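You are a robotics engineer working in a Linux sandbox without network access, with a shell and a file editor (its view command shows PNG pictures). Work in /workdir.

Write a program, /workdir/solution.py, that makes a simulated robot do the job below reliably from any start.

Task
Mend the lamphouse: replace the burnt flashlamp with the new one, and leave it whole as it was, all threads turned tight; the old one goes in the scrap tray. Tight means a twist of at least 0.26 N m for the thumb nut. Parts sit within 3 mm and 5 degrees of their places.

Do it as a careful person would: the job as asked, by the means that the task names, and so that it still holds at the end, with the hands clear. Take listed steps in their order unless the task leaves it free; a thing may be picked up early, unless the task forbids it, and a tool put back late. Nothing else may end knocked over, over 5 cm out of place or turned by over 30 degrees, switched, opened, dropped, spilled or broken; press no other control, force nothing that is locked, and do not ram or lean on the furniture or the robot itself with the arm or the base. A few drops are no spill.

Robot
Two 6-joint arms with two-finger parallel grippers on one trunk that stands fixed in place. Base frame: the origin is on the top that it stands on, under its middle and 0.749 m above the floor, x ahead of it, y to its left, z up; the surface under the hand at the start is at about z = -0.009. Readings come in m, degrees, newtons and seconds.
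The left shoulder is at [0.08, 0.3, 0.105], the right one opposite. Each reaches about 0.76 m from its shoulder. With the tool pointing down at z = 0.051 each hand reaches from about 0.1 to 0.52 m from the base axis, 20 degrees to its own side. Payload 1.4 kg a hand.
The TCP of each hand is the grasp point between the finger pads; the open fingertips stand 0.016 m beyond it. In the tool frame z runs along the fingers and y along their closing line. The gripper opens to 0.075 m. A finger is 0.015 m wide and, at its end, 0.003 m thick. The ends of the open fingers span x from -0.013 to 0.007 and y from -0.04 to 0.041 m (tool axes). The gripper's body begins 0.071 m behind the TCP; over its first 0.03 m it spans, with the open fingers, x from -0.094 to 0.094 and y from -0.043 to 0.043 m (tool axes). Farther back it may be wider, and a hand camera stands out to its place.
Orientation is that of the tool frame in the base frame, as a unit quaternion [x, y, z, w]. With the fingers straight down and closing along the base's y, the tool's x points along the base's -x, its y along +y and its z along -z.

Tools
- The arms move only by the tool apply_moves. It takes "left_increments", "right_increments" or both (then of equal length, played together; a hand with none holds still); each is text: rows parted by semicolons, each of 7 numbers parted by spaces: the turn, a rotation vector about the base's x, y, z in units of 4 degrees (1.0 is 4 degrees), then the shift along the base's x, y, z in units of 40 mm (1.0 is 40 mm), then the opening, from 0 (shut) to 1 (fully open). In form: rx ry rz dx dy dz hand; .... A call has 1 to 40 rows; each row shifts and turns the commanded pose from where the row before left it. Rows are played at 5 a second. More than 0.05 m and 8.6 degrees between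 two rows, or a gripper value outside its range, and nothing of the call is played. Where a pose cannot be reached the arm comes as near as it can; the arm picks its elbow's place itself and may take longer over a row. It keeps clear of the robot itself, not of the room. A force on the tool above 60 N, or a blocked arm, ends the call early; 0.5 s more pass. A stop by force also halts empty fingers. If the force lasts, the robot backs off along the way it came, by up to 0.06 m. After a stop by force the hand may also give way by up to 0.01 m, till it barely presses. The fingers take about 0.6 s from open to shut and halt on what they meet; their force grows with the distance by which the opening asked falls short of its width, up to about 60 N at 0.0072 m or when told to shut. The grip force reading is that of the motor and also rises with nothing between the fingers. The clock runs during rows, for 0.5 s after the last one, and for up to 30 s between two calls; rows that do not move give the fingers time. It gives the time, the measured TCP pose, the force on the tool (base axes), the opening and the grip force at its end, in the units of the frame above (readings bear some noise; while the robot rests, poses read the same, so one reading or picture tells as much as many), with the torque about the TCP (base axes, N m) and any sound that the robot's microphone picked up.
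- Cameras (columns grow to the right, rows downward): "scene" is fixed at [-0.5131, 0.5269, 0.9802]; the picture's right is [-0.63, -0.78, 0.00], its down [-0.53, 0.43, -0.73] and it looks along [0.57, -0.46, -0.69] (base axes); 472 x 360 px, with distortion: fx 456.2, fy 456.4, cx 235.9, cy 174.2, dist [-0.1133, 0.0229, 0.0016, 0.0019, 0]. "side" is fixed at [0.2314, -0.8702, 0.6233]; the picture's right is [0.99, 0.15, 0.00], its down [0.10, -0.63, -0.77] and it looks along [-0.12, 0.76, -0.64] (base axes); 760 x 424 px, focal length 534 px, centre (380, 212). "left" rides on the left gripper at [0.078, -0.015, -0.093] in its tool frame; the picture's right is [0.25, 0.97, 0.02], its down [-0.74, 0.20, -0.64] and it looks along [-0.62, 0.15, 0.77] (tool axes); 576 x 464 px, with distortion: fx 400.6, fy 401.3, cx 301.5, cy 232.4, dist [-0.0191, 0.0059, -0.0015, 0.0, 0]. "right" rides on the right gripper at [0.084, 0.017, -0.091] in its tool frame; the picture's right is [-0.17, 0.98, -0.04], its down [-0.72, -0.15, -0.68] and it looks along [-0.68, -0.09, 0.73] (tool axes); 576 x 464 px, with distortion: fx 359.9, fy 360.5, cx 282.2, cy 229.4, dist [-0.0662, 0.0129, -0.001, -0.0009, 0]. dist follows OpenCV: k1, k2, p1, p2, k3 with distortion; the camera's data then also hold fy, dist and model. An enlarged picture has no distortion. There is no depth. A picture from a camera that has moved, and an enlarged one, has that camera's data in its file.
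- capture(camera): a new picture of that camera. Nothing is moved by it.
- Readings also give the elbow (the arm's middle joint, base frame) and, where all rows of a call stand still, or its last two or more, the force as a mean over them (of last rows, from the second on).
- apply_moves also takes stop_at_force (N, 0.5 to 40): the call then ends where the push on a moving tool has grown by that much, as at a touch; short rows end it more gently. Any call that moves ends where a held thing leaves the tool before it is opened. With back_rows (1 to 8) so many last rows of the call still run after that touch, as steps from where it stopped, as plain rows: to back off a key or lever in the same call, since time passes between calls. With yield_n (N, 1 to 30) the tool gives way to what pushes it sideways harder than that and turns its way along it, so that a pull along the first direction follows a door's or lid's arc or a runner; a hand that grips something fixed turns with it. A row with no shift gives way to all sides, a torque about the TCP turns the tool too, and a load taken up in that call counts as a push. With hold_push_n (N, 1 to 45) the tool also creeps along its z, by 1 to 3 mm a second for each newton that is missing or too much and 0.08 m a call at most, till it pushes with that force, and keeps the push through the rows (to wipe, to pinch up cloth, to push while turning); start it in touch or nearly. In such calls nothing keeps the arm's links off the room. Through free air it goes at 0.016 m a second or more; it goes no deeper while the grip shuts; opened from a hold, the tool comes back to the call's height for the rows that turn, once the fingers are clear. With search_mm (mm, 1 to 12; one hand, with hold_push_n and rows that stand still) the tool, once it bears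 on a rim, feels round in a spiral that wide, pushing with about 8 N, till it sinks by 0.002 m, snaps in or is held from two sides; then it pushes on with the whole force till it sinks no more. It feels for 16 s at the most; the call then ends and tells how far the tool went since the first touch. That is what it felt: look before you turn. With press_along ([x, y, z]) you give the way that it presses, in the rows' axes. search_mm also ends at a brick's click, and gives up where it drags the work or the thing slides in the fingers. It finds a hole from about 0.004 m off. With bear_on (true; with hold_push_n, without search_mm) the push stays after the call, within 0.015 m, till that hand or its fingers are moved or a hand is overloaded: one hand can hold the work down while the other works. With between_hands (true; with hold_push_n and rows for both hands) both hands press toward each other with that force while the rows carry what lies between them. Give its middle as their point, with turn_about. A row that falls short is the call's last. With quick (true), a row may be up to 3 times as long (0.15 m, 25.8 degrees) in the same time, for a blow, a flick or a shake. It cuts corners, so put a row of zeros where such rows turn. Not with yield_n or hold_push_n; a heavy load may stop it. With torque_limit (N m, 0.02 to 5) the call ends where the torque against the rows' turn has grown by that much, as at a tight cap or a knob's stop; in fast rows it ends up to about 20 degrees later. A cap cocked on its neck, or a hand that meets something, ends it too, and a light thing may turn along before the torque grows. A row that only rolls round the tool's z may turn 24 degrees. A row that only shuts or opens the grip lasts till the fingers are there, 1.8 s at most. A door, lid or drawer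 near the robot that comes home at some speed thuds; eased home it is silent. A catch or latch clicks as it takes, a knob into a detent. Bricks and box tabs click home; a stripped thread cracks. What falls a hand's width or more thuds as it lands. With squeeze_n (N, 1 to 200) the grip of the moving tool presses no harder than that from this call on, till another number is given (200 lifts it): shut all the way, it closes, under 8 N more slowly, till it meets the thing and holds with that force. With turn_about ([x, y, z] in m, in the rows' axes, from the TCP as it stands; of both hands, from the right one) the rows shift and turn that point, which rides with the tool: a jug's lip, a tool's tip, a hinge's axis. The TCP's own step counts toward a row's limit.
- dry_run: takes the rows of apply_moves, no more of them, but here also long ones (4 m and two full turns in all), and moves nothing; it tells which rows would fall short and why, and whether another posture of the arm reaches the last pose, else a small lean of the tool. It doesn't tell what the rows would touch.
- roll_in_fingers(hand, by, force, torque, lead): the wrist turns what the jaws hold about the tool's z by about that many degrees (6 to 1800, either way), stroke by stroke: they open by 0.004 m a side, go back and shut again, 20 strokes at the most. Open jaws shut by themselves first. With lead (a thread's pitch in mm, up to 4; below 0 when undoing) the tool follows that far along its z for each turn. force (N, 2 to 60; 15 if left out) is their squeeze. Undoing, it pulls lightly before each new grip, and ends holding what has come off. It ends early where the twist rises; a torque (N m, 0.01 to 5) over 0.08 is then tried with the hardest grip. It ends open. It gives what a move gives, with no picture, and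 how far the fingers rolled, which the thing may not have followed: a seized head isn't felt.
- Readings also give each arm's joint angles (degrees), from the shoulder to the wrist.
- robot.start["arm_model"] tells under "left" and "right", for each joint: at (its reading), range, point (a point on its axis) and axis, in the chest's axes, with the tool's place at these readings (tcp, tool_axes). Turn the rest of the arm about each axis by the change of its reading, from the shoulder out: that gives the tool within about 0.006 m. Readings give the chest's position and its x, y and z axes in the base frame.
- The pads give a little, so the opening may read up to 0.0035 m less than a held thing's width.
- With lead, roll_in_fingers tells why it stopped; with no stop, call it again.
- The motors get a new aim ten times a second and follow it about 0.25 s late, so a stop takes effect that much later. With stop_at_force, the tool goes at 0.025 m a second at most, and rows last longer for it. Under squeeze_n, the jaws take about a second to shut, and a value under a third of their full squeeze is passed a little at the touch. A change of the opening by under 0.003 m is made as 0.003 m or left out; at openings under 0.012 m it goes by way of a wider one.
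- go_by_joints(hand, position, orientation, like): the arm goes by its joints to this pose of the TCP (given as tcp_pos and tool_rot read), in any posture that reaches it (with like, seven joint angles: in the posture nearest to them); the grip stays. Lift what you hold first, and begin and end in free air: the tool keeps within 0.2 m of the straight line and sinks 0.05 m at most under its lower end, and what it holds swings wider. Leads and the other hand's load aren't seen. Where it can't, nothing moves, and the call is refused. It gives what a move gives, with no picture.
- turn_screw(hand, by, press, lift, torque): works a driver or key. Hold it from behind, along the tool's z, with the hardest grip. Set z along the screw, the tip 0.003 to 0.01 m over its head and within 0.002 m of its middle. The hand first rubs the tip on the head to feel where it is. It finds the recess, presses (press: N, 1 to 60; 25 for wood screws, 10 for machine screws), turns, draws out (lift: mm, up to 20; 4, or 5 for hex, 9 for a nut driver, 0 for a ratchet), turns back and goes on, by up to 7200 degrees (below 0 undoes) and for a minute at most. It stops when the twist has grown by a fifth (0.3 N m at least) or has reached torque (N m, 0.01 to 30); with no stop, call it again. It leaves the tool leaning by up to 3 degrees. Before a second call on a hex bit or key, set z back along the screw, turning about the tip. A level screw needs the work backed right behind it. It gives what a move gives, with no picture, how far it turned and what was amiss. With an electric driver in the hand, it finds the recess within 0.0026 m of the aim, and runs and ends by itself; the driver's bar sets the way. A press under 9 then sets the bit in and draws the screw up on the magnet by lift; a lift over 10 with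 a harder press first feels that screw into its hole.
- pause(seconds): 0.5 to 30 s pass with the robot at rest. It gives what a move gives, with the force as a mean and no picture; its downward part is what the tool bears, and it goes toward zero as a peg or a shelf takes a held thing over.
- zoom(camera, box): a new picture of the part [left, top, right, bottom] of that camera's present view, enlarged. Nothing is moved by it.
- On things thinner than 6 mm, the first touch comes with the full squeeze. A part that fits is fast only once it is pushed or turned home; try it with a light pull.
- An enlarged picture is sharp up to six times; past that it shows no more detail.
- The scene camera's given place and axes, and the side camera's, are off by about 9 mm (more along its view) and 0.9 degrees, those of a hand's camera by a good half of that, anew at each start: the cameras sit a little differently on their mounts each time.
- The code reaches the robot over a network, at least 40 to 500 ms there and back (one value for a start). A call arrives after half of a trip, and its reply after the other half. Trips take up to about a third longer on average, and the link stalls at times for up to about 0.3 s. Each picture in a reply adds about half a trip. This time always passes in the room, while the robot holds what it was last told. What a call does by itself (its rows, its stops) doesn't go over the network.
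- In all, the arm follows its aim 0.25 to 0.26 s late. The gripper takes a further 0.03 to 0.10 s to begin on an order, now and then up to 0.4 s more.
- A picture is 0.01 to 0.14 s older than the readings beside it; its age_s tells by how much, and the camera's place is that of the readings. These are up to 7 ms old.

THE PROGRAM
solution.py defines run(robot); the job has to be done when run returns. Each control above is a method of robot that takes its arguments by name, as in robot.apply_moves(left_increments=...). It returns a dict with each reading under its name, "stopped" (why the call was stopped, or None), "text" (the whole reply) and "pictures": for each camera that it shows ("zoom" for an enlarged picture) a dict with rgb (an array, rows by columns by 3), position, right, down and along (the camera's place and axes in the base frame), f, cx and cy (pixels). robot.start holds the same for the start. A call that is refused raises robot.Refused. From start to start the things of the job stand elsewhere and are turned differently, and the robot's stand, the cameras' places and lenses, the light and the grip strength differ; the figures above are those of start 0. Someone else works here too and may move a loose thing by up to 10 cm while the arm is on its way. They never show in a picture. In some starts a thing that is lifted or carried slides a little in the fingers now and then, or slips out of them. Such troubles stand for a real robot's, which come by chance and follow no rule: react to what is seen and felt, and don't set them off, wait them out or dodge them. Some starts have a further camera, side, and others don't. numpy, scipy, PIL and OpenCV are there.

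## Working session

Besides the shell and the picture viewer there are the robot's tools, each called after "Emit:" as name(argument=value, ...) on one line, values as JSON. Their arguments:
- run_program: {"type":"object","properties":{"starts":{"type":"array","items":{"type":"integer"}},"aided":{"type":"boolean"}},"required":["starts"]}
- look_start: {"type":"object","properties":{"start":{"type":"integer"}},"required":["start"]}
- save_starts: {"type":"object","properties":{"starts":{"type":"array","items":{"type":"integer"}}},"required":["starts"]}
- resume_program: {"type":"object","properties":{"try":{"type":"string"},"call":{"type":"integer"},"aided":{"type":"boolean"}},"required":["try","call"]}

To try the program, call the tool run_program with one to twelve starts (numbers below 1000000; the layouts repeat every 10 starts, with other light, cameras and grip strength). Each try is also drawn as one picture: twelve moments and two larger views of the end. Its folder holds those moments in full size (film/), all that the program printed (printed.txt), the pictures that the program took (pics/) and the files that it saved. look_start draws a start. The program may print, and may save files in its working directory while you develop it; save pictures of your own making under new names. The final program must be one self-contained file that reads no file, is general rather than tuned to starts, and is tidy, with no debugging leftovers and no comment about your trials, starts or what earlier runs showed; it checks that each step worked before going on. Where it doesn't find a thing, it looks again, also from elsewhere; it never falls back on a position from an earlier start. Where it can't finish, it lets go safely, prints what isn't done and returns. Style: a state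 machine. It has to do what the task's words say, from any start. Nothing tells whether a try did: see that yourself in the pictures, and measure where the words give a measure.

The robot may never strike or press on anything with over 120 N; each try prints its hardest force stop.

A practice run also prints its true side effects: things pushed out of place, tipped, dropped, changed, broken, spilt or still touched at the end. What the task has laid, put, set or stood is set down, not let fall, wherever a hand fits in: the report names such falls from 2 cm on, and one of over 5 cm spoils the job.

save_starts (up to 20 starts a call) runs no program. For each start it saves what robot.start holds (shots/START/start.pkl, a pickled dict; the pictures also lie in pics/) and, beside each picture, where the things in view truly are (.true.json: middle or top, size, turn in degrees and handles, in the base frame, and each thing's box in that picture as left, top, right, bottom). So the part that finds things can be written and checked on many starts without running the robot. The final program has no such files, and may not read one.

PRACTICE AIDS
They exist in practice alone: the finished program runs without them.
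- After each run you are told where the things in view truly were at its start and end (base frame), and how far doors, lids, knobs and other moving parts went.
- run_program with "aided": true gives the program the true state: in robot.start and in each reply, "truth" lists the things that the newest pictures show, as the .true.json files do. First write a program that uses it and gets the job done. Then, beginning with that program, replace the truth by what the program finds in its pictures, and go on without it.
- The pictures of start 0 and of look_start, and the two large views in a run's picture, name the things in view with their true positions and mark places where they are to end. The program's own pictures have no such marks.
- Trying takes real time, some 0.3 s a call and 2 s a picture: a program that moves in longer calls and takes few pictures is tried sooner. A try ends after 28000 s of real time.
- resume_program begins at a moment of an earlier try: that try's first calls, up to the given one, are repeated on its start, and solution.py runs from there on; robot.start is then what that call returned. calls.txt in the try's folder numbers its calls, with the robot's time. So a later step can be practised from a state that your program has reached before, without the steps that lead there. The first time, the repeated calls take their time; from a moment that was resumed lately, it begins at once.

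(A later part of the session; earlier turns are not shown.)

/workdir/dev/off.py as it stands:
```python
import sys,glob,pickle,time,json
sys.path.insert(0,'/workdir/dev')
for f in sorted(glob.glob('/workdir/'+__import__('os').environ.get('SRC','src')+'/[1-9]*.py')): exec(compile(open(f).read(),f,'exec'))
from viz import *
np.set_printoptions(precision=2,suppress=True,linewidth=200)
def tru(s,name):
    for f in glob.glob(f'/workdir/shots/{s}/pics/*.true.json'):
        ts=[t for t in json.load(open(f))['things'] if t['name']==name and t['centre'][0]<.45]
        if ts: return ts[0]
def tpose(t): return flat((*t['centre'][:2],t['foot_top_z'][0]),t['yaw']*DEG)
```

Emit:
run_program(starts=[133,134,135,136,137,138,139,140,141,142,143,144])

```text
start 133: the program ran to its end; ended at 1290 s after 1140 calls; force stops 0; side effects: none; picture: runs/036_start133/film.png
truly, at the start (base frame, m): lamphouse body middle [0.16, 0.123, 0.04], turned -100.0 degrees; new flashlamp middle [0.212, 0.374, 0.018], turned 72.0 degrees; reflector hood middle [0.16, 0.123, 0.048], turned -100.0 degrees; clamp plate middle [0.16, 0.123, 0.073], turned -100.0 degrees; thumb nut middle [0.175, 0.213, 0.082], turned 171.0 degrees; thumb nut middle [0.145, 0.033, 0.08], turned -100.0 degrees; scrap top [0.18, -0.135, 0.0], turned -96.0 degrees; lamp cradle middle [0.213, 0.374, 0.007], turned -108.0 degrees; leaflet middle [0.389, 0.102, 0.129], turned -101.0 degrees; scrap tray middle [0.18, -0.135, 0.01], turned -96.0 degrees; leaflet middle [0.595, 0.117, 0.129], turned 79.0 degrees; white flat box left front ear middle [0.703, -0.098, -0.002], turned to -0.0 degrees (shut 90.0, open 0.0); white tray middle [0.67, -0.544, 0.011], turned 52.0 degrees; grating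 case middle [0.774, -0.256, 0.011], turned -160.0 degrees; white flat box inner wall middle [0.792, -0.174, -0.002], turned to 0.0 degrees (shut 90.0, open 0.0)
truly, at the end (base frame, m): lamphouse body middle [0.16, 0.123, 0.04], turned -100.0 degrees; new flashlamp middle [0.16, 0.124, 0.048], turned -100.0 degrees; reflector hood middle [0.16, 0.124, 0.048], turned -100.0 degrees; clamp plate middle [0.159, 0.123, 0.073], turned -100.0 degrees; thumb nut middle [0.175, 0.213, 0.08], turned -18.0 degrees; thumb nut middle [0.145, 0.033, 0.08], turned 93.0 degrees; burnt flashlamp middle [0.181, -0.135, 0.007], turned -97.0 degrees; scrap top [0.18, -0.135, 0.0], turned -96.0 degrees; yellow coax plug middle [0.057, -0.498, 0.003], turned -101.0 degrees; lamp cradle middle [0.21, 0.374, 0.007], turned -107.0 degrees; yellow coax plug middle [0.047, -0.549, 0.003], turned -101.0 degrees; yellow coax lead middle [-0.05, -0.503, -0.001]; scrap tray middle [0.18, -0.135, 0.01], turned -96.0 degrees; leaflet middle [0.389, 0.102, 0.129], turned -101.0 degrees
truly, parts that move: white flat box left front ear turns from 90 (shut) to 0 (open) degrees: -0 at the start, -0 to -0 on the way, -0 at the end; white flat box inner wall turns from 90 (shut) to 0 (open) degrees: 0 at the start, 0 to 0 on the way, 0 at the end; white flat box wall top turns from 90 (shut) to 0 (open) degrees: -0 at the start, -0 to -0 on the way, -0 at the end
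The lamphouse is mended. The thumb nuts took 0.56 and 0.56 N m.

start 134: the program ran to its end; ended at 1312 s after 1158 calls; force stops 0; side effects: none; picture: runs/036_start134/film.png
truly, at the start (base frame, m): 
truly, at the end (base frame, m): lamphouse body middle [0.216, 0.112, 0.035], turned -97.0 degrees; new flashlamp middle [0.216, 0.112, 0.042], turned -96.0 degrees; reflector hood middle [0.217, 0.112, 0.042], turned -97.0 degrees; clamp plate middle [0.217, 0.111, 0.064], turned -97.0 degrees; thumb nut middle [0.225, 0.192, 0.07], turned 45.0 degrees; thumb nut middle [0.207, 0.031, 0.07], turned -43.0 degrees; burnt flashlamp middle [0.189, -0.209, 0.006], turned -94.0 degrees; scrap top [0.189, -0.206, 0.0], turned -94.0 degrees; yellow coax plug middle [0.076, -0.575, 0.003], turned -100.0 degrees; lamp cradle middle [0.277, 0.338, 0.006], turned -102.0 degrees; yellow coax plug middle [0.067, -0.626, 0.003], turned -100.0 degrees; yellow coax lead middle [-0.03, -0.583, -0.001]; scrap tray middle [0.189, -0.206, 0.009], turned -94.0 degrees
truly, parts that move: white flat box left lid wing turns from 90 (shut) to 0 (open) degrees: 0 at the start, 0 to 0 on the way, 0 at the end; white flat box left back ear turns from 90 (shut) to 0 (open) degrees: 0 at the start, 0 to 0 on the way, 0 at the end
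The lamphouse is mended. The thumb nuts took 0.49 and 0.60 N m.

start 135: the program ran to its end; ended at 631 s after 478 calls; force stops 0; side effects: none; picture: runs/036_start135/film.png
truly, at the start (base frame, m): lamphouse body middle [0.186, 0.088, 0.034], turned -91.0 degrees; new flashlamp middle [0.187, 0.361, 0.015], turned 99.0 degrees; reflector hood middle [0.186, 0.088, 0.041], turned -91.0 degrees; clamp plate middle [0.186, 0.089, 0.063], turned -91.0 degrees; thumb nut middle [0.188, 0.169, 0.069], turned -91.0 degrees; thumb nut middle [0.185, 0.008, 0.07], turned 151.0 degrees; scrap top [0.206, -0.189, 0.0], turned -92.0 degrees; lamp cradle middle [0.187, 0.361, 0.005], turned -81.0 degrees; scrap tray middle [0.206, -0.189, 0.01], turned -92.0 degrees; leaflet middle [0.378, 0.084, 0.128], turned -92.0 degrees; leaflet middle [0.579, 0.13, 0.128], turned 88.0 degrees; white tray middle [0.765, -0.458, 0.011], turned 88.0 degrees
truly, at the end (base frame, m): lamphouse body middle [0.186, 0.088, 0.034], turned -91.0 degrees; new flashlamp middle [0.186, 0.088, 0.041], turned -91.0 degrees; reflector hood middle [0.057, 0.106, 0.009], turned -95.0 degrees; clamp plate middle [0.333, 0.384, 0.004], turned 31.0 degrees; thumb nut middle [0.246, 0.41, 0.003], turned 104.0 degrees; thumb nut middle [0.299, 0.442, 0.003], turned -174.0 degrees; burnt flashlamp middle [0.207, -0.19, 0.006], turned -93.0 degrees; scrap top [0.206, -0.189, 0.0], turned -92.0 degrees; yellow coax plug middle [0.144, -0.561, 0.003], turned -92.0 degrees; lamp cradle middle [0.183, 0.36, 0.005], turned -81.0 degrees; yellow coax plug middle [0.142, -0.613, 0.003], turned -92.0 degrees; yellow coax lead middle [0.04, -0.583, -0.002]; scrap tray middle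 [0.206, -0.189, 0.01], turned -92.0 degrees; leaflet middle [0.378, 0.084, 0.128], turned -92.0 degrees
truly, parts that move: white flat box left front ear turns from 90 (shut) to 0 (open) degrees: -0 at the start, -0 to -0 on the way, -0 at the end; white flat box left lid wing turns from 90 (shut) to 0 (open) degrees: 0 at the start, 0 to 0 on the way, 0 at the end
While trying to lift off the reflector hood: the right hand was stopped: stopped in row 5 (right hand): the held thing left the tool; the commanded pose is now the measured one.
While trying to fit the reflector hood: no hand can bring the reflector hood there.
While trying to fit the reflector hood: no hand can bring the reflector hood there.
While trying to fit the reflector hood: no hand can bring the reflector hood there.
While trying to fit the reflector hood: no hand can bring the reflector hood there.
While trying to fit the reflector hood: no hand can bring the reflector hood there.
Not done: fit the reflector hood; fit the clamp plate; screw on the first thumb nut; screw on the second thumb nut; draw the second thumb nut snug; tighten the first thumb nut; tighten the second thumb nut; try both thumb nuts again; look the work over.

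start 136: the program ran to its end; ended at 1445 s after 1095 calls; force stops 0; side effects: none; picture: runs/036_start136/film.png
truly, at the start (base frame, m): lamphouse body middle [0.231, 0.127, 0.038], turned -105.0 degrees; new flashlamp middle [0.25, 0.413, 0.016], turned 79.0 degrees; reflector hood middle [0.231, 0.127, 0.046], turned -105.0 degrees; clamp plate middle [0.231, 0.127, 0.071], turned -105.0 degrees; thumb nut middle [0.254, 0.215, 0.078], turned -105.0 degrees; thumb nut middle [0.208, 0.039, 0.079], turned -126.0 degrees; scrap top [0.189, -0.157, -0.001], turned -94.0 degrees; lamp cradle middle [0.251, 0.412, 0.006], turned -101.0 degrees; leaflet middle [0.395, 0.089, 0.127], turned -101.0 degrees; scrap tray middle [0.189, -0.157, 0.009], turned -94.0 degrees; leaflet middle [0.6, 0.105, 0.127], turned 79.0 degrees; white flat box left front ear middle [0.71, -0.109, -0.004], turned to -0.0 degrees (shut 90.0, open 0.0); grating case middle [0.783, -0.252, 0.008], turned 172.0 degrees; yellow coax plug middle [0.067, -0.513, 0.002], turned -101.0 degrees; white tray middle [0.742, -0.517, 0.011], turned 112.0 degrees; white flat box inner wall middle [0.799, -0.185, -0.004], turned to 0.0 degrees (shut 90.0, open 0.0)
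truly, at the end (base frame, m): lamphouse body middle [0.231, 0.127, 0.038], turned -105.0 degrees; new flashlamp middle [0.231, 0.126, 0.046], turned -105.0 degrees; reflector hood middle [0.231, 0.127, 0.046], turned -105.0 degrees; clamp plate middle [0.23, 0.127, 0.071], turned -105.0 degrees; thumb nut middle [0.254, 0.215, 0.078], turned 122.0 degrees; thumb nut middle [0.208, 0.039, 0.078], turned 37.0 degrees; burnt flashlamp middle [0.19, -0.158, 0.005], turned -94.0 degrees; scrap top [0.189, -0.157, -0.001], turned -94.0 degrees; yellow coax plug middle [0.067, -0.513, 0.002], turned -101.0 degrees; lamp cradle middle [0.249, 0.412, 0.006], turned -101.0 degrees; yellow coax plug middle [0.057, -0.564, 0.002], turned -101.0 degrees; yellow coax lead middle [-0.04, -0.519, -0.003]; scrap tray middle [0.189, -0.157, 0.009], turned -94.0 degrees
truly, parts that move: white flat box left front ear turns from 90 (shut) to 0 (open) degrees: -0 at the start, -0 to -0 on the way, -0 at the end; white flat box inner wall turns from 90 (shut) to 0 (open) degrees: 0 at the start, 0 to 0 on the way, 0 at the end
The lamphouse is mended. The thumb nuts took 0.58 and 0.52 N m.

start 137: the program ran to its end; ended at 1340 s after 1206 calls; force stops 0; side effects: none; picture: runs/036_start137/film.png
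truly, at the start (base frame, m): lamphouse body middle [0.135, 0.062, 0.032], turned -102.0 degrees; new flashlamp middle [0.196, 0.397, 0.011], turned 110.0 degrees; reflector hood middle [0.135, 0.062, 0.04], turned -102.0 degrees; clamp plate middle [0.135, 0.062, 0.064], turned -102.0 degrees; thumb nut middle [0.154, 0.147, 0.071], turned -102.0 degrees; thumb nut middle [0.116, -0.024, 0.072], turned 102.0 degrees; scrap top [0.207, -0.234, -0.005], turned -93.0 degrees; lamp cradle middle [0.196, 0.396, 0.001], turned -70.0 degrees; scrap tray middle [0.207, -0.234, 0.005], turned -93.0 degrees; leaflet middle [0.373, 0.061, 0.123], turned -91.0 degrees; leaflet middle [0.573, 0.112, 0.123], turned 89.0 degrees; white flat box left front ear middle [0.718, -0.079, -0.008], turned to -0.0 degrees (shut 90.0, open 0.0); white tray middle [0.773, -0.471, 0.007], turned 89.0 degrees; grating case middle [0.814, -0.25, 0.005], turned 125.0 degrees
truly, at the end (base frame, m): lamphouse body middle [0.135, 0.062, 0.032], turned -102.0 degrees; new flashlamp middle [0.135, 0.061, 0.04], turned -102.0 degrees; reflector hood middle [0.135, 0.063, 0.04], turned -102.0 degrees; clamp plate middle [0.135, 0.062, 0.063], turned -102.0 degrees; thumb nut middle [0.153, 0.147, 0.071], turned 96.0 degrees; thumb nut middle [0.116, -0.024, 0.071], turned 161.0 degrees; burnt flashlamp middle [0.211, -0.235, 0.001], turned -93.0 degrees; scrap top [0.207, -0.234, -0.005], turned -93.0 degrees; lamp cradle middle [0.196, 0.396, 0.001], turned -70.0 degrees; yellow coax plug middle [0.155, -0.59, -0.002], turned -91.0 degrees; yellow coax plug middle [0.154, -0.642, -0.002], turned -91.0 degrees; yellow coax lead middle [0.051, -0.614, -0.007]; scrap tray middle [0.207, -0.234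, 0.005], turned -93.0 degrees
truly, parts that move: white flat box left front ear turns from 90 (shut) to 0 (open) degrees: -0 at the start, -0 to -0 on the way, -0 at the end; white flat box left lid wing turns from 90 (shut) to 0 (open) degrees: 0 at the start, 0 to 0 on the way, 0 at the end
While trying to fit the reflector hood: the aim has moved.
The lamphouse is mended. The thumb nuts took 0.51 and 0.52 N m.

start 138: the program ran to its end; ended at 1290 s after 1126 calls; force stops 0; side effects: none; picture: runs/036_start138/film.png
truly, at the start (base frame, m): lamphouse body middle [0.207, 0.04, 0.037], turned -103.0 degrees; new flashlamp middle [0.285, 0.358, 0.017], turned 132.0 degrees; reflector hood middle [0.207, 0.04, 0.044], turned -103.0 degrees; clamp plate middle [0.207, 0.04, 0.067], turned -103.0 degrees; thumb nut middle [0.226, 0.122, 0.076], turned 125.0 degrees; thumb nut middle [0.187, -0.042, 0.075], turned 174.0 degrees; scrap top [0.198, -0.227, 0.001], turned -91.0 degrees; lamp cradle middle [0.285, 0.358, 0.007], turned -48.0 degrees; scrap tray middle [0.198, -0.227, 0.011], turned -91.0 degrees; leaflet middle [0.381, 0.045, 0.13], turned -96.0 degrees; leaflet middle [0.584, 0.08, 0.13], turned 84.0 degrees; white flat box left front ear middle [0.713, -0.124, -0.002], turned to -0.0 degrees (shut 90.0, open 0.0); grating case middle [0.807, -0.316, 0.01], turned 129.0 degrees; yellow coax plug middle [0.109, -0.585, 0.004], turned -96.0 degrees; white flat box inner wall middle [0.809, -0.191, -0.002], turned to 0.0 degrees (shut 90.0, open 0.0); white flat box left side middle [0.724, -0.017, -0.002], turned to -0.0 degrees (shut 90.0, open 0.0)
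truly, at the end (base frame, m): lamphouse body middle [0.206, 0.04, 0.037], turned -104.0 degrees; new flashlamp middle [0.206, 0.04, 0.044], turned -103.0 degrees; reflector hood middle [0.206, 0.041, 0.044], turned -103.0 degrees; clamp plate middle [0.205, 0.041, 0.067], turned -104.0 degrees; thumb nut middle [0.226, 0.122, 0.074], turned -31.0 degrees; thumb nut middle [0.186, -0.042, 0.074], turned -144.0 degrees; burnt flashlamp middle [0.198, -0.227, 0.007], turned -91.0 degrees; scrap top [0.196, -0.227, 0.001], turned -91.0 degrees; yellow coax plug middle [0.109, -0.585, 0.004], turned -96.0 degrees; lamp cradle middle [0.284, 0.358, 0.007], turned -48.0 degrees; yellow coax plug middle [0.104, -0.636, 0.004], turned -96.0 degrees; yellow coax lead middle [0.003, -0.6, 0.0]; scrap tray middle [0.196, -0.227, 0.011], turned -91.0 degrees
truly, parts that move: white flat box left front ear turns from 90 (shut) to 0 (open) degrees: -0 at the start, -0 to -0 on the way, -0 at the end; white flat box inner wall turns from 90 (shut) to 0 (open) degrees: 0 at the start, 0 to 0 on the way, 0 at the end; white flat box left side turns from 90 (shut) to 0 (open) degrees: -0 at the start, -0 to -0 on the way, -0 at the end; white flat box left lid wing turns from 90 (shut) to 0 (open) degrees: 0 at the start, 0 to 0 on the way, 0 at the end
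The lamphouse is mended. The thumb nuts took 0.48 and 0.55 N m.

start 139: the program ran to its end; ended at 1485 s after 1045 calls; force stops 0; side effects: none; picture: runs/036_start139/film.png
truly, at the start (base frame, m): lamphouse body middle [0.236, 0.177, 0.037], turned -107.0 degrees; new flashlamp middle [0.23, 0.421, 0.015], turned 56.0 degrees; reflector hood middle [0.236, 0.177, 0.045], turned -107.0 degrees; clamp plate middle [0.236, 0.177, 0.07], turned -107.0 degrees; thumb nut middle [0.262, 0.264, 0.078], turned 35.0 degrees; thumb nut middle [0.209, 0.09, 0.078], turned 35.0 degrees; scrap top [0.168, -0.105, -0.002], turned -105.0 degrees; lamp cradle middle [0.23, 0.421, 0.005], turned -124.0 degrees; leaflet middle [0.395, 0.125, 0.127], turned -105.0 degrees; scrap tray middle [0.168, -0.105, 0.007], turned -105.0 degrees; white tray middle [0.627, -0.511, 0.008], turned 103.0 degrees; leaflet middle [0.601, 0.127, 0.127], turned 75.0 degrees; grating case middle [0.732, -0.283, 0.008], turned 138.0 degrees; white flat box left front ear middle [0.696, -0.094, -0.005], turned to -0.0 degrees (shut 90.0, open 0.0); yellow coax plug middle [0.027, -0.455, 0.001], turned -105.0 degrees; white flat box inner wall middle [0.78, -0.175, -0.005], turned to 0.0 degrees (shut 90.0, open 0.0)
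truly, at the end (base frame, m): lamphouse body middle [0.234, 0.177, 0.037], turned -108.0 degrees; new flashlamp middle [0.234, 0.177, 0.045], turned 72.0 degrees; reflector hood middle [0.234, 0.176, 0.045], turned -108.0 degrees; clamp plate middle [0.234, 0.178, 0.07], turned -108.0 degrees; thumb nut middle [0.262, 0.263, 0.077], turned 22.0 degrees; thumb nut middle [0.205, 0.091, 0.077], turned -18.0 degrees; burnt flashlamp middle [0.167, -0.106, 0.004], turned 76.0 degrees; scrap top [0.165, -0.103, -0.002], turned -105.0 degrees; lamp cradle middle [0.229, 0.421, 0.005], turned -123.0 degrees; yellow coax plug middle [0.027, -0.455, 0.001], turned -105.0 degrees; yellow coax plug middle [0.014, -0.505, 0.001], turned -105.0 degrees; yellow coax lead middle [-0.08, -0.453, -0.003]; scrap tray middle [0.165, -0.103, 0.007], turned -105.0 degrees; leaflet middle [0.395, 0.125, 0.127], turned -105.0 degrees
truly, parts that move: white flat box left front ear turns from 90 (shut) to 0 (open) degrees: -0 at the start, -0 to -0 on the way, -0 at the end; white flat box inner wall turns from 90 (shut) to 0 (open) degrees: 0 at the start, 0 to 0 on the way, 0 at the end
The lamphouse is mended. The thumb nuts took 0.58 and 0.51 N m.

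start 140: the program ran to its end; ended at 1383 s after 1142 calls; force stops 0; side effects: none; picture: runs/036_start140/film.png
truly, at the start (base frame, m): lamphouse body middle [0.197, -0.145, 0.033], turned -71.0 degrees; new flashlamp middle [0.114, 0.125, 0.012], turned 58.0 degrees; reflector hood middle [0.197, -0.145, 0.04], turned -71.0 degrees; clamp plate middle [0.197, -0.145, 0.064], turned -71.0 degrees; thumb nut middle [0.169, -0.062, 0.073], turned 103.0 degrees; thumb nut middle [0.226, -0.227, 0.072], turned -31.0 degrees; scrap top [0.269, -0.371, -0.005], turned -78.0 degrees; scrap tray middle [0.269, -0.371, 0.005], turned -78.0 degrees; leaflet middle [0.379, -0.069, 0.124], turned -81.0 degrees; leaflet middle [0.567, 0.015, 0.124], turned 99.0 degrees; lamp cradle middle [0.114, 0.125, 0.001], turned -122.0 degrees; white flat box left lid wing middle [0.705, 0.168, -0.007], turned to 0.0 degrees (shut 90.0, open 0.0); cage parts tray middle [0.528, 0.611, 0.008], turned -81.0 degrees; white flat box lid flap middle [0.782, 0.275, -0.007], turned to 0.0 degrees (shut 90.0, open 0.0); white flat box lid middle [0.796, 0.179, -0.007], turned to 0.0 degrees (shut 90.0, open 0.0)
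truly, at the end (base frame, m): lamphouse body middle [0.201, -0.143, 0.033], turned -74.0 degrees; new flashlamp middle [0.201, -0.144, 0.04], turned 106.0 degrees; reflector hood middle [0.202, -0.143, 0.04], turned -74.0 degrees; clamp plate middle [0.202, -0.144, 0.064], turned -74.0 degrees; thumb nut middle [0.177, -0.059, 0.071], turned -117.0 degrees; thumb nut middle [0.225, -0.228, 0.071], turned 129.0 degrees; burnt flashlamp middle [0.268, -0.371, 0.001], turned 102.0 degrees; scrap top [0.267, -0.371, -0.005], turned -78.0 degrees; scrap tray middle [0.267, -0.371, 0.005], turned -78.0 degrees; yellow coax plug middle [0.273, -0.747, -0.002], turned -81.0 degrees; yellow coax lead middle [0.174, -0.788, -0.006]; lamp cradle middle [0.114, 0.125, 0.001], turned -122.0 degrees; yellow coax plug middle [0.281, -0.798, -0.002], turned -81.0 degrees; cage parts tray middle [0.528, 0.611, 0.008], turned -81.0 degrees
truly, parts that move: white flat box left lid wing turns from 90 (shut) to 0 (open) degrees: 0 at the start, 0 to 0 on the way, 0 at the end; white flat box lid flap turns from 90 (shut) to 0 (open) degrees: 0 at the start, 0 to 0 on the way, 0 at the end; white flat box lid turns from 90 (shut) to 0 (open) degrees: 0 at the start, 0 to 0 on the way, 0 at the end
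While trying to tighten the first thumb nut: the lamphouse doesn't stay put as the first thumb nut is turned.
The lamphouse is mended. The thumb nuts took 0.53 and 0.49 N m.

start 141: the program ran to its end; ended at 1566 s after 1265 calls; force stops 0; side effects: none; picture: runs/036_start141/film.png
truly, at the start (base frame, m): lamphouse body middle [0.182, 0.236, 0.028], turned -112.0 degrees; new flashlamp middle [0.244, 0.429, 0.009], turned 28.0 degrees; reflector hood middle [0.182, 0.236, 0.035], turned -112.0 degrees; clamp plate middle [0.182, 0.236, 0.056], turned -112.0 degrees; thumb nut middle [0.211, 0.309, 0.063], turned -112.0 degrees; thumb nut middle [0.152, 0.163, 0.064], turned 12.0 degrees; scrap top [0.163, -0.085, -0.006], turned -101.0 degrees; leaflet middle [0.378, 0.164, 0.123], turned -102.0 degrees; lamp cradle middle [0.244, 0.428, 0.0], turned -152.0 degrees; leaflet middle [0.584, 0.177, 0.123], turned 78.0 degrees; white tray middle [0.669, -0.435, 0.004], turned 78.0 degrees; scrap tray middle [0.163, -0.085, 0.004], turned -101.0 degrees; grating case middle [0.742, -0.183, 0.004], turned 161.0 degrees; yellow coax plug middle [0.04, -0.433, -0.002], turned -102.0 degrees; white flat box left front ear middle [0.69, -0.039, -0.008], turned to -0.0 degrees (shut 90.0, open 0.0); yellow coax plug middle [0.029, -0.483, -0.002], turned -102.0 degrees
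truly, at the end (base frame, m): lamphouse body middle [0.179, 0.238, 0.028], turned -116.0 degrees; reflector hood middle [0.18, 0.238, 0.035], turned -116.0 degrees; clamp plate middle [0.18, 0.238, 0.056], turned -116.0 degrees; thumb nut middle [0.213, 0.309, 0.063], turned 40.0 degrees; thumb nut middle [0.145, 0.167, 0.063], turned 39.0 degrees; burnt flashlamp middle [0.161, -0.086, 0.0], turned -102.0 degrees; scrap top [0.157, -0.084, -0.006], turned -102.0 degrees; lamp cradle middle [0.244, 0.429, 0.0], turned -152.0 degrees; yellow coax plug middle [0.04, -0.433, -0.002], turned -102.0 degrees; yellow coax plug middle [0.029, -0.483, -0.002], turned -102.0 degrees; yellow coax lead middle [-0.067, -0.437, -0.007]; leaflet middle [0.378, 0.164, 0.123], turned -102.0 degrees; scrap tray middle [0.157, -0.084, 0.004], turned -102.0 degrees
truly, parts that move: white flat box left front ear turns from 90 (shut) to 0 (open) degrees: -0 at the start, -0 to -0 on the way, -0 at the end
The lamphouse is mended. The thumb nuts took 0.60 and 0.74 N m.

start 142: the program ran to its end; ended at 1701 s after 1233 calls; force stops 0; side effects: none; picture: runs/036_start142/film.png
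truly, at the start (base frame, m): lamphouse body middle [0.153, 0.0, 0.036], turned -82.0 degrees; new flashlamp middle [0.186, 0.252, 0.015], turned 129.0 degrees; reflector hood middle [0.153, 0.0, 0.044], turned -82.0 degrees; clamp plate middle [0.153, 0.0, 0.068], turned -82.0 degrees; thumb nut middle [0.14, 0.089, 0.078], turned -164.0 degrees; thumb nut middle [0.166, -0.088, 0.077], turned 45.0 degrees; scrap top [0.239, -0.321, -0.002], turned -78.0 degrees; lamp cradle middle [0.187, 0.252, 0.004], turned -51.0 degrees; scrap tray middle [0.239, -0.321, 0.007], turned -78.0 degrees; leaflet middle [0.353, -0.034, 0.127], turned -81.0 degrees; leaflet middle [0.541, 0.052, 0.127], turned 99.0 degrees; yellow coax plug middle [0.252, -0.712, 0.001], turned -81.0 degrees; cage parts tray middle [0.443, 0.607, 0.012], turned -112.0 degrees; yellow coax plug middle [0.26, -0.763, 0.001], turned -81.0 degrees; white flat box left lid wing middle [0.677, 0.206, -0.005], turned to 0.0 degrees (shut 90.0, open 0.0); yellow coax lead middle [0.154, -0.754, -0.003]
truly, at the end (base frame, m): lamphouse body middle [0.153, 0.0, 0.036], turned -82.0 degrees; new flashlamp middle [0.153, -0.001, 0.044], turned 98.0 degrees; reflector hood middle [0.153, 0.0, 0.044], turned -82.0 degrees; clamp plate middle [0.152, 0.0, 0.068], turned -82.0 degrees; thumb nut middle [0.14, 0.088, 0.075], turned 146.0 degrees; thumb nut middle [0.165, -0.088, 0.076], turned -147.0 degrees; burnt flashlamp middle [0.24, -0.322, 0.004], turned -77.0 degrees; scrap top [0.24, -0.321, -0.002], turned -78.0 degrees; scrap tray middle [0.24, -0.321, 0.007], turned -78.0 degrees; lamp cradle middle [0.186, 0.252, 0.004], turned -51.0 degrees; yellow coax plug middle [0.252, -0.712, 0.001],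 turned -81.0 degrees; yellow coax lead middle [0.154, -0.754, -0.003]; cage parts tray middle [0.443, 0.607, 0.012], turned -112.0 degrees; yellow coax plug middle [0.26, -0.763, 0.001], turned -81.0 degrees; cage plate middle [0.089, 0.856, 0.0], turned -77.0 degrees; cage plate middle [0.183, 0.871, 0.0], turned -87.0 degrees
truly, parts that move: white flat box left lid wing turns from 90 (shut) to 0 (open) degrees: 0 at the start, 0 to 0 on the way, 0 at the end; white flat box lid flap turns from 90 (shut) to 0 (open) degrees: 0 at the start, 0 to 0 on the way, 0 at the end
The lamphouse is mended. The thumb nuts took 0.52 and 0.46 N m.

start 143: the program ran to its end; ended at 1583 s after 1197 calls; force stops 0; side effects: none; picture: runs/036_start143/film.png
truly, at the start (base frame, m): lamphouse body middle [0.16, 0.123, 0.04], turned -100.0 degrees; new flashlamp middle [0.212, 0.374, 0.018], turned 72.0 degrees; reflector hood middle [0.16, 0.123, 0.048], turned -100.0 degrees; clamp plate middle [0.16, 0.123, 0.073], turned -100.0 degrees; thumb nut middle [0.175, 0.213, 0.082], turned 171.0 degrees; thumb nut middle [0.145, 0.033, 0.08], turned -100.0 degrees; scrap top [0.18, -0.135, 0.0], turned -96.0 degrees; lamp cradle middle [0.213, 0.374, 0.007], turned -108.0 degrees; leaflet middle [0.389, 0.102, 0.129], turned -101.0 degrees; scrap tray middle [0.18, -0.135, 0.01], turned -96.0 degrees; leaflet middle [0.595, 0.117, 0.129], turned 79.0 degrees; white tray middle [0.67, -0.544, 0.011], turned 52.0 degrees; grating case middle [0.774, -0.256, 0.011], turned -160.0 degrees; yellow coax plug middle [0.057, -0.498, 0.003], turned -101.0 degrees; white flat box inner wall middle [0.792, -0.174, -0.002], turned to 0.0 degrees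 (shut 90.0, open 0.0)
truly, at the end (base frame, m): lamphouse body middle [0.154, 0.122, 0.04], turned -106.0 degrees; new flashlamp middle [0.154, 0.122, 0.048], turned -106.0 degrees; reflector hood middle [0.154, 0.123, 0.048], turned -106.0 degrees; clamp plate middle [0.154, 0.121, 0.072], turned -106.0 degrees; thumb nut middle [0.178, 0.21, 0.08], turned 112.0 degrees; thumb nut middle [0.129, 0.034, 0.08], turned 147.0 degrees; burnt flashlamp middle [0.177, -0.135, 0.007], turned -97.0 degrees; scrap top [0.182, -0.135, 0.0], turned -96.0 degrees; yellow coax plug middle [0.057, -0.498, 0.003], turned -101.0 degrees; lamp cradle middle [0.211, 0.374, 0.007], turned -107.0 degrees; yellow coax plug middle [0.047, -0.549, 0.003], turned -101.0 degrees; yellow coax lead middle [-0.05, -0.503, -0.001]; scrap tray middle [0.182, -0.135, 0.01], turned -96.0 degrees; leaflet middle [0.389, 0.102, 0.129], turned -101.0 degrees
truly, parts that move: white flat box inner wall turns from 90 (shut) to 0 (open) degrees: 0 at the start, 0 to 0 on the way, 0 at the end; white flat box left front ear turns from 90 (shut) to 0 (open) degrees: -0 at the start, -0 to -0 on the way, -0 at the end
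While trying to tighten the first thumb nut: the lamphouse doesn't stay put as the first thumb nut is turned.
The lamphouse is mended. The thumb nuts took 0.58 and 0.65 N m.

start 144: the program ran to its end; ended at 1836 s after 1202 calls; force stops 0; side effects: none; picture: runs/036_start144/film.png
truly, at the start (base frame, m): 
truly, at the end (base frame, m): lamphouse body middle [0.211, 0.114, 0.035], turned -103.0 degrees; new flashlamp middle [0.211, 0.114, 0.042], turned -103.0 degrees; reflector hood middle [0.212, 0.114, 0.042], turned -103.0 degrees; clamp plate middle [0.212, 0.114, 0.064], turned -103.0 degrees; thumb nut middle [0.229, 0.193, 0.07], turned -26.0 degrees; thumb nut middle [0.193, 0.035, 0.07], turned -95.0 degrees; burnt flashlamp middle [0.19, -0.207, 0.006], turned -95.0 degrees; scrap top [0.189, -0.205, 0.0], turned -94.0 degrees; yellow coax plug middle [0.076, -0.575, 0.003], turned -100.0 degrees; lamp cradle middle [0.277, 0.338, 0.006], turned -102.0 degrees; yellow coax plug middle [0.067, -0.626, 0.003], turned -100.0 degrees; yellow coax lead middle [-0.03, -0.583, -0.001]; scrap tray middle [0.189, -0.205, 0.009], turned -94.0 degrees
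While trying to tighten the first thumb nut: the lamphouse doesn't stay put as the first thumb nut is turned.
The lamphouse is mended. The thumb nuts took 0.45 and 0.58 N m.
```

View /workdir/runs/036_start135/film.png

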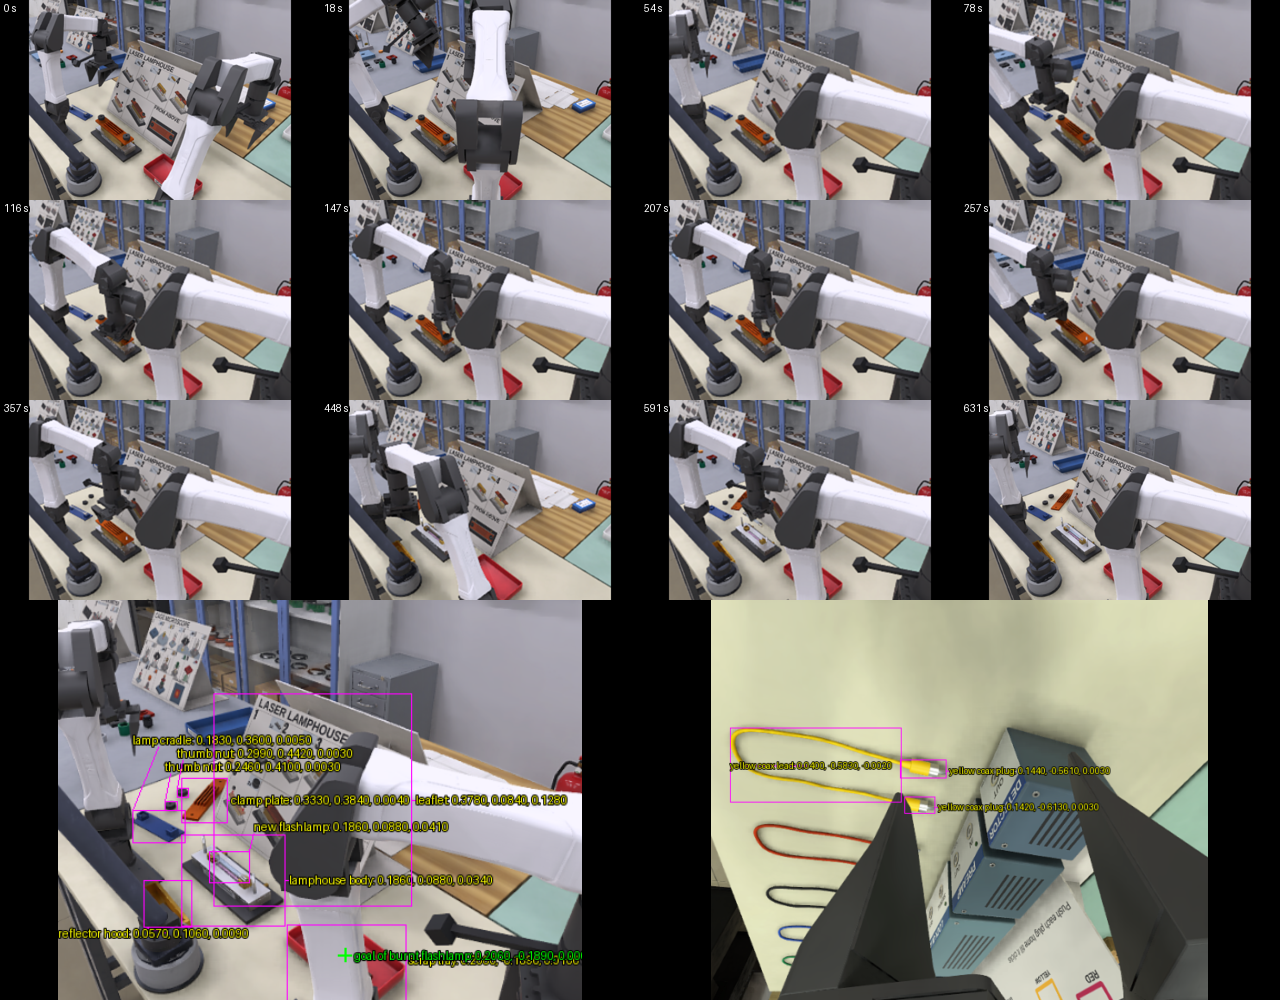

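```bash
cd /workdir; ls runs/036_start135 runs/036_start135/film; ls runs/036_start135/pics | wc -l; grep -n -i "left the tool" runs/036_start135/calls.txt | cut -c1-300; cat dev/fake.py; cat dev/raw.py
```

```text
runs/036_start135:
calls.txt
film
film.png
pics
printed.txt
solution.py

runs/036_start135/film:
00_0s.png
01_18s.png
02_54s.png
03_78s.png
04_116s.png
05_147s.png
06_207s.png
07_257s.png
08_357s.png
09_448s.png
10_591s.png
11_631s.png
226
# kinematic fake: no physics, eyes replaced by truth; tests planning only
from off import *
import traceback,os,off
if os.environ.get('HOOKS'): os.environ['DBG']='/tmp/fakedbg'; exec(open('/workdir/dev/hooks.py').read(),off.__dict__)
class Fake:
    class Refused(Exception): pass
    def __init__(s,k): s.start=pickle.load(open(f'/workdir/shots/{k}/start.pkl','rb')); s.t=0; s.calls=0; s.last=s.start
    def capture(s,camera): return {'pictures':s.start['pictures']}
    def go_by_joints(s,**k): return s.start
def layout(k,move=None,rng=None):
    L={}
    for n in ('lamphouse body','leaflet','scrap tray','lamp cradle'):
        t=next((t for t in (tru(k%10+10*j,n) for j in range(4)) if t),None)
        L[n]=flat((*t['centre'][:2],0),(wrap(t['yaw']*DEG+np.pi/2,np.pi)-np.pi/2))
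        if n=='lamphouse body': sc=t['size'][0]/.23
    return L,sc
def trial(k,move=None,seed=0,verbose=True):
    rb=Fake(k); job=Job(rb); R=job.room; B=R.belief; L,sc=layout(k); B.x[R.body.size]=sc-1; B.random=np.random.default_rng(seed); rng=B.random
    stats={'minclear':1,'rows':0}; paths=[]; notes=[]
    def play(self,aims,gaps=None,**o):
        aims=self.within_limits(np.array(aims),.6*DEG); gaps=np.broadcast_to(self.asked if gaps is None else gaps,len(aims))
        T=self.read_pose(np.vstack([self.aim,aims])); d=offset(T[:-1],T[1:]); f=3 if o.get('quick') else 1
        assert norm(d[:,:3]).max()<.05*f and norm(d[:,3:]).max()<8.6*DEG*f,(norm(d[:,:3]).max(),norm(d[:,3:]).max()/DEG)
        paths.append(T[:,:3,3]); self.aim=self.q=aims[-1]; self.asked=gaps[-1]; self.gap=self.asked if self.asked else self.wide; self.solid=finger_shape(self.gap); rb.t+=.2*len(aims)+.7
    Arm.reaim=lambda s:setattr(s,"adrift",False); Arm.play=play; Arm.refuses=lambda s,p:False; Arm.wide=0
    def clasp(s,arm,part): arm.wide=part.width*sc; arm.grip(0)
    Hands.clasp=clasp
    def td(arm,target): arm.move(target); return 0
    Hands.touch_down=staticmethod(td)
    Spanner.twist=lambda s,readings=1: (s.height()<1e-5)*.6
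    Eyes.look=lambda s,*a,**k: True
    def glance(s,arm): s.bare=R.outside(CHART,R.things)<0 if hasattr(R,"outside") else R.among_things()
    Eyes.glance=glance; Eyes.measure_fingers=lambda s,a:None
    View.__init__=lambda s,*a:None
    ov=Eyes.__dict__.get('_ov',Eyes.overview); Eyes._ov=ov
    Eyes.overview=lambda s: ov(s)[:0]
    names={R.body:'lamphouse body',R.leaflet:'leaflet',R.tray:'scrap tray',R.cradle:'lamp cradle'}
    def spot(s,views,thing,wrong=()):
        thing.put(B,L[names[thing]],ANYWHERE)
        if thing is R.cradle and move:
            th=getattr(R,move); b0=th.base
            for _ in range(100):
                th.base=pose(rot(EZ*rng.uniform(0,TURN))[0]*rng.uniform(.06,.1))@b0@spin(EZ,rng.uniform(-.3,.3))
                if all(o.distance(th.rim()).min()>.015 for o in R.known(R.pile(th))) and th.base[0,3]>.1: break
            else: th.base=b0
        return True
    Eyes.spot=spot
    go=Room.__dict__.get('_go',Room.go); Room._go=go
    rt=Room.__dict__.get('_rt',Room.route); Room._rt=rt
    def route(s,arm,goal,margin):
        t0=time.time(); p=rt(s,arm,goal,margin); c=s.clearance(arm,p).min(); stats['minclear']=min(stats['minclear'],c); stats['rows']+=len(p)
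        if c<.004 or time.time()-t0>2 or len(p)>60: notes.append('route %s c=%.0f rows=%d %.1fs'%(arm.side,c*1000,len(p),time.time()-t0))
        return p
    Room.route=route
    pk=Hands.__dict__.get('_pk',Hands.pick); Hands._pk=pk
    def pick(s,arm,part,turn,hold): notes.append('%s:%s%.0f'%(part.name.split()[-1][-5:],arm.side[0].upper(),np.arcsin(hold[2,0])/DEG)); pk(s,arm,part,turn,hold)
    Hands.pick=pick
    un=Spanner.__dict__.get('_un',Spanner.undo); Spanner._un=un
    def undo(s): notes.append('stroke%s%.0f'%(s.arm.side[0].upper(),(s.high-s.low)/DEG)); un(s)
    Spanner.undo=undo
    br=Spanner.__dict__.get('_br',Spanner.braced); Spanner._br=br
    def brace(s,n):
        br(s,n)
        if not s.helper: return s
        a,ra=s.arm.bulk(s.arm.solve(s.tool(np.linspace(s.low,s.high,9))),.04); b,rb_=s.helper.arm.bulk(s.helper.arm.q)
        notes.append('brace%s%.0f/%.0fmm'%(s.arm.side[0].upper(),(s.high-s.low)/DEG,min((cdist(x,b)-rb_-ra[:,None]).min() for x in a)/MM))
        return s
    Spanner.braced=brace; R.slippery=bool(os.environ.get('SLIP'))
    t0=time.time(); im=np.full((325,650,3),255,np.uint8); px=lambda p:np.int32(np.stack([(.65-p[...,1])*500,(.55-p[...,0])*500],-1)); ok='ok'
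    def snap():
        im[cv2.resize(job.eyes.bare[::-1,::-1].astype(np.uint8),(650,325))>0]=225
        for th in R.known([R.stand]): cv2.polylines(im,[cv2.convexHull(px(th.rim()))],True,(0,0,0))
        for a in R.arms: cv2.circle(im,tuple(px(a.base).tolist()),20,(0,0,0))
    for name,f in job.STATES:
        try: f(job,R)
        except Trouble as e: ok='FAIL %s: %s'%(name,e); snap(); break
        if 'scrap' in name: snap()
    for p in paths: cv2.polylines(im,[px(p)],False,(255,120,120))
    cv2.putText(im,f'{k} {move}',(3,14),0,.5,(0,0,200))
    print(k,move,seed,ok,'sim %.0fs cpu %.0fs'%(rb.t,time.time()-t0),'clear %.0f'%(stats['minclear']*1000),'rows',stats['rows'],' '.join(notes),flush=True)
    return im
if __name__=='__main__':
    mv=None if sys.argv[1]=='-' else sys.argv[1]
    sheet([trial(k%40,mv,k) for k in map(int,sys.argv[2:])],3,'/workdir/view/m.png')
# python3 dev/raw.py run ncols scale picno... (numbers of the files in pics/)
import sys,glob,cv2,os
sys.path.insert(0,'/workdir/dev')
from viz import sheet
k=float(sys.argv[3]); ims=[]
for n in sys.argv[4:]:
    im=cv2.resize(cv2.imread(glob.glob(f'/workdir/runs/{sys.argv[1]}/pics/{int(n):03d}_*.png')[0])[:,:,::-1],(int(576*k),int(464*k)),interpolation=cv2.INTER_AREA).copy(); cv2.putText(im,n,(3,14),0,.5,(255,0,0)); ims.append(im)
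if os.path.exists('/workdir/view/m.png'): os.remove('/workdir/view/m.png')
sheet(ims,int(sys.argv[2]),'/workdir/view/m.png')
```

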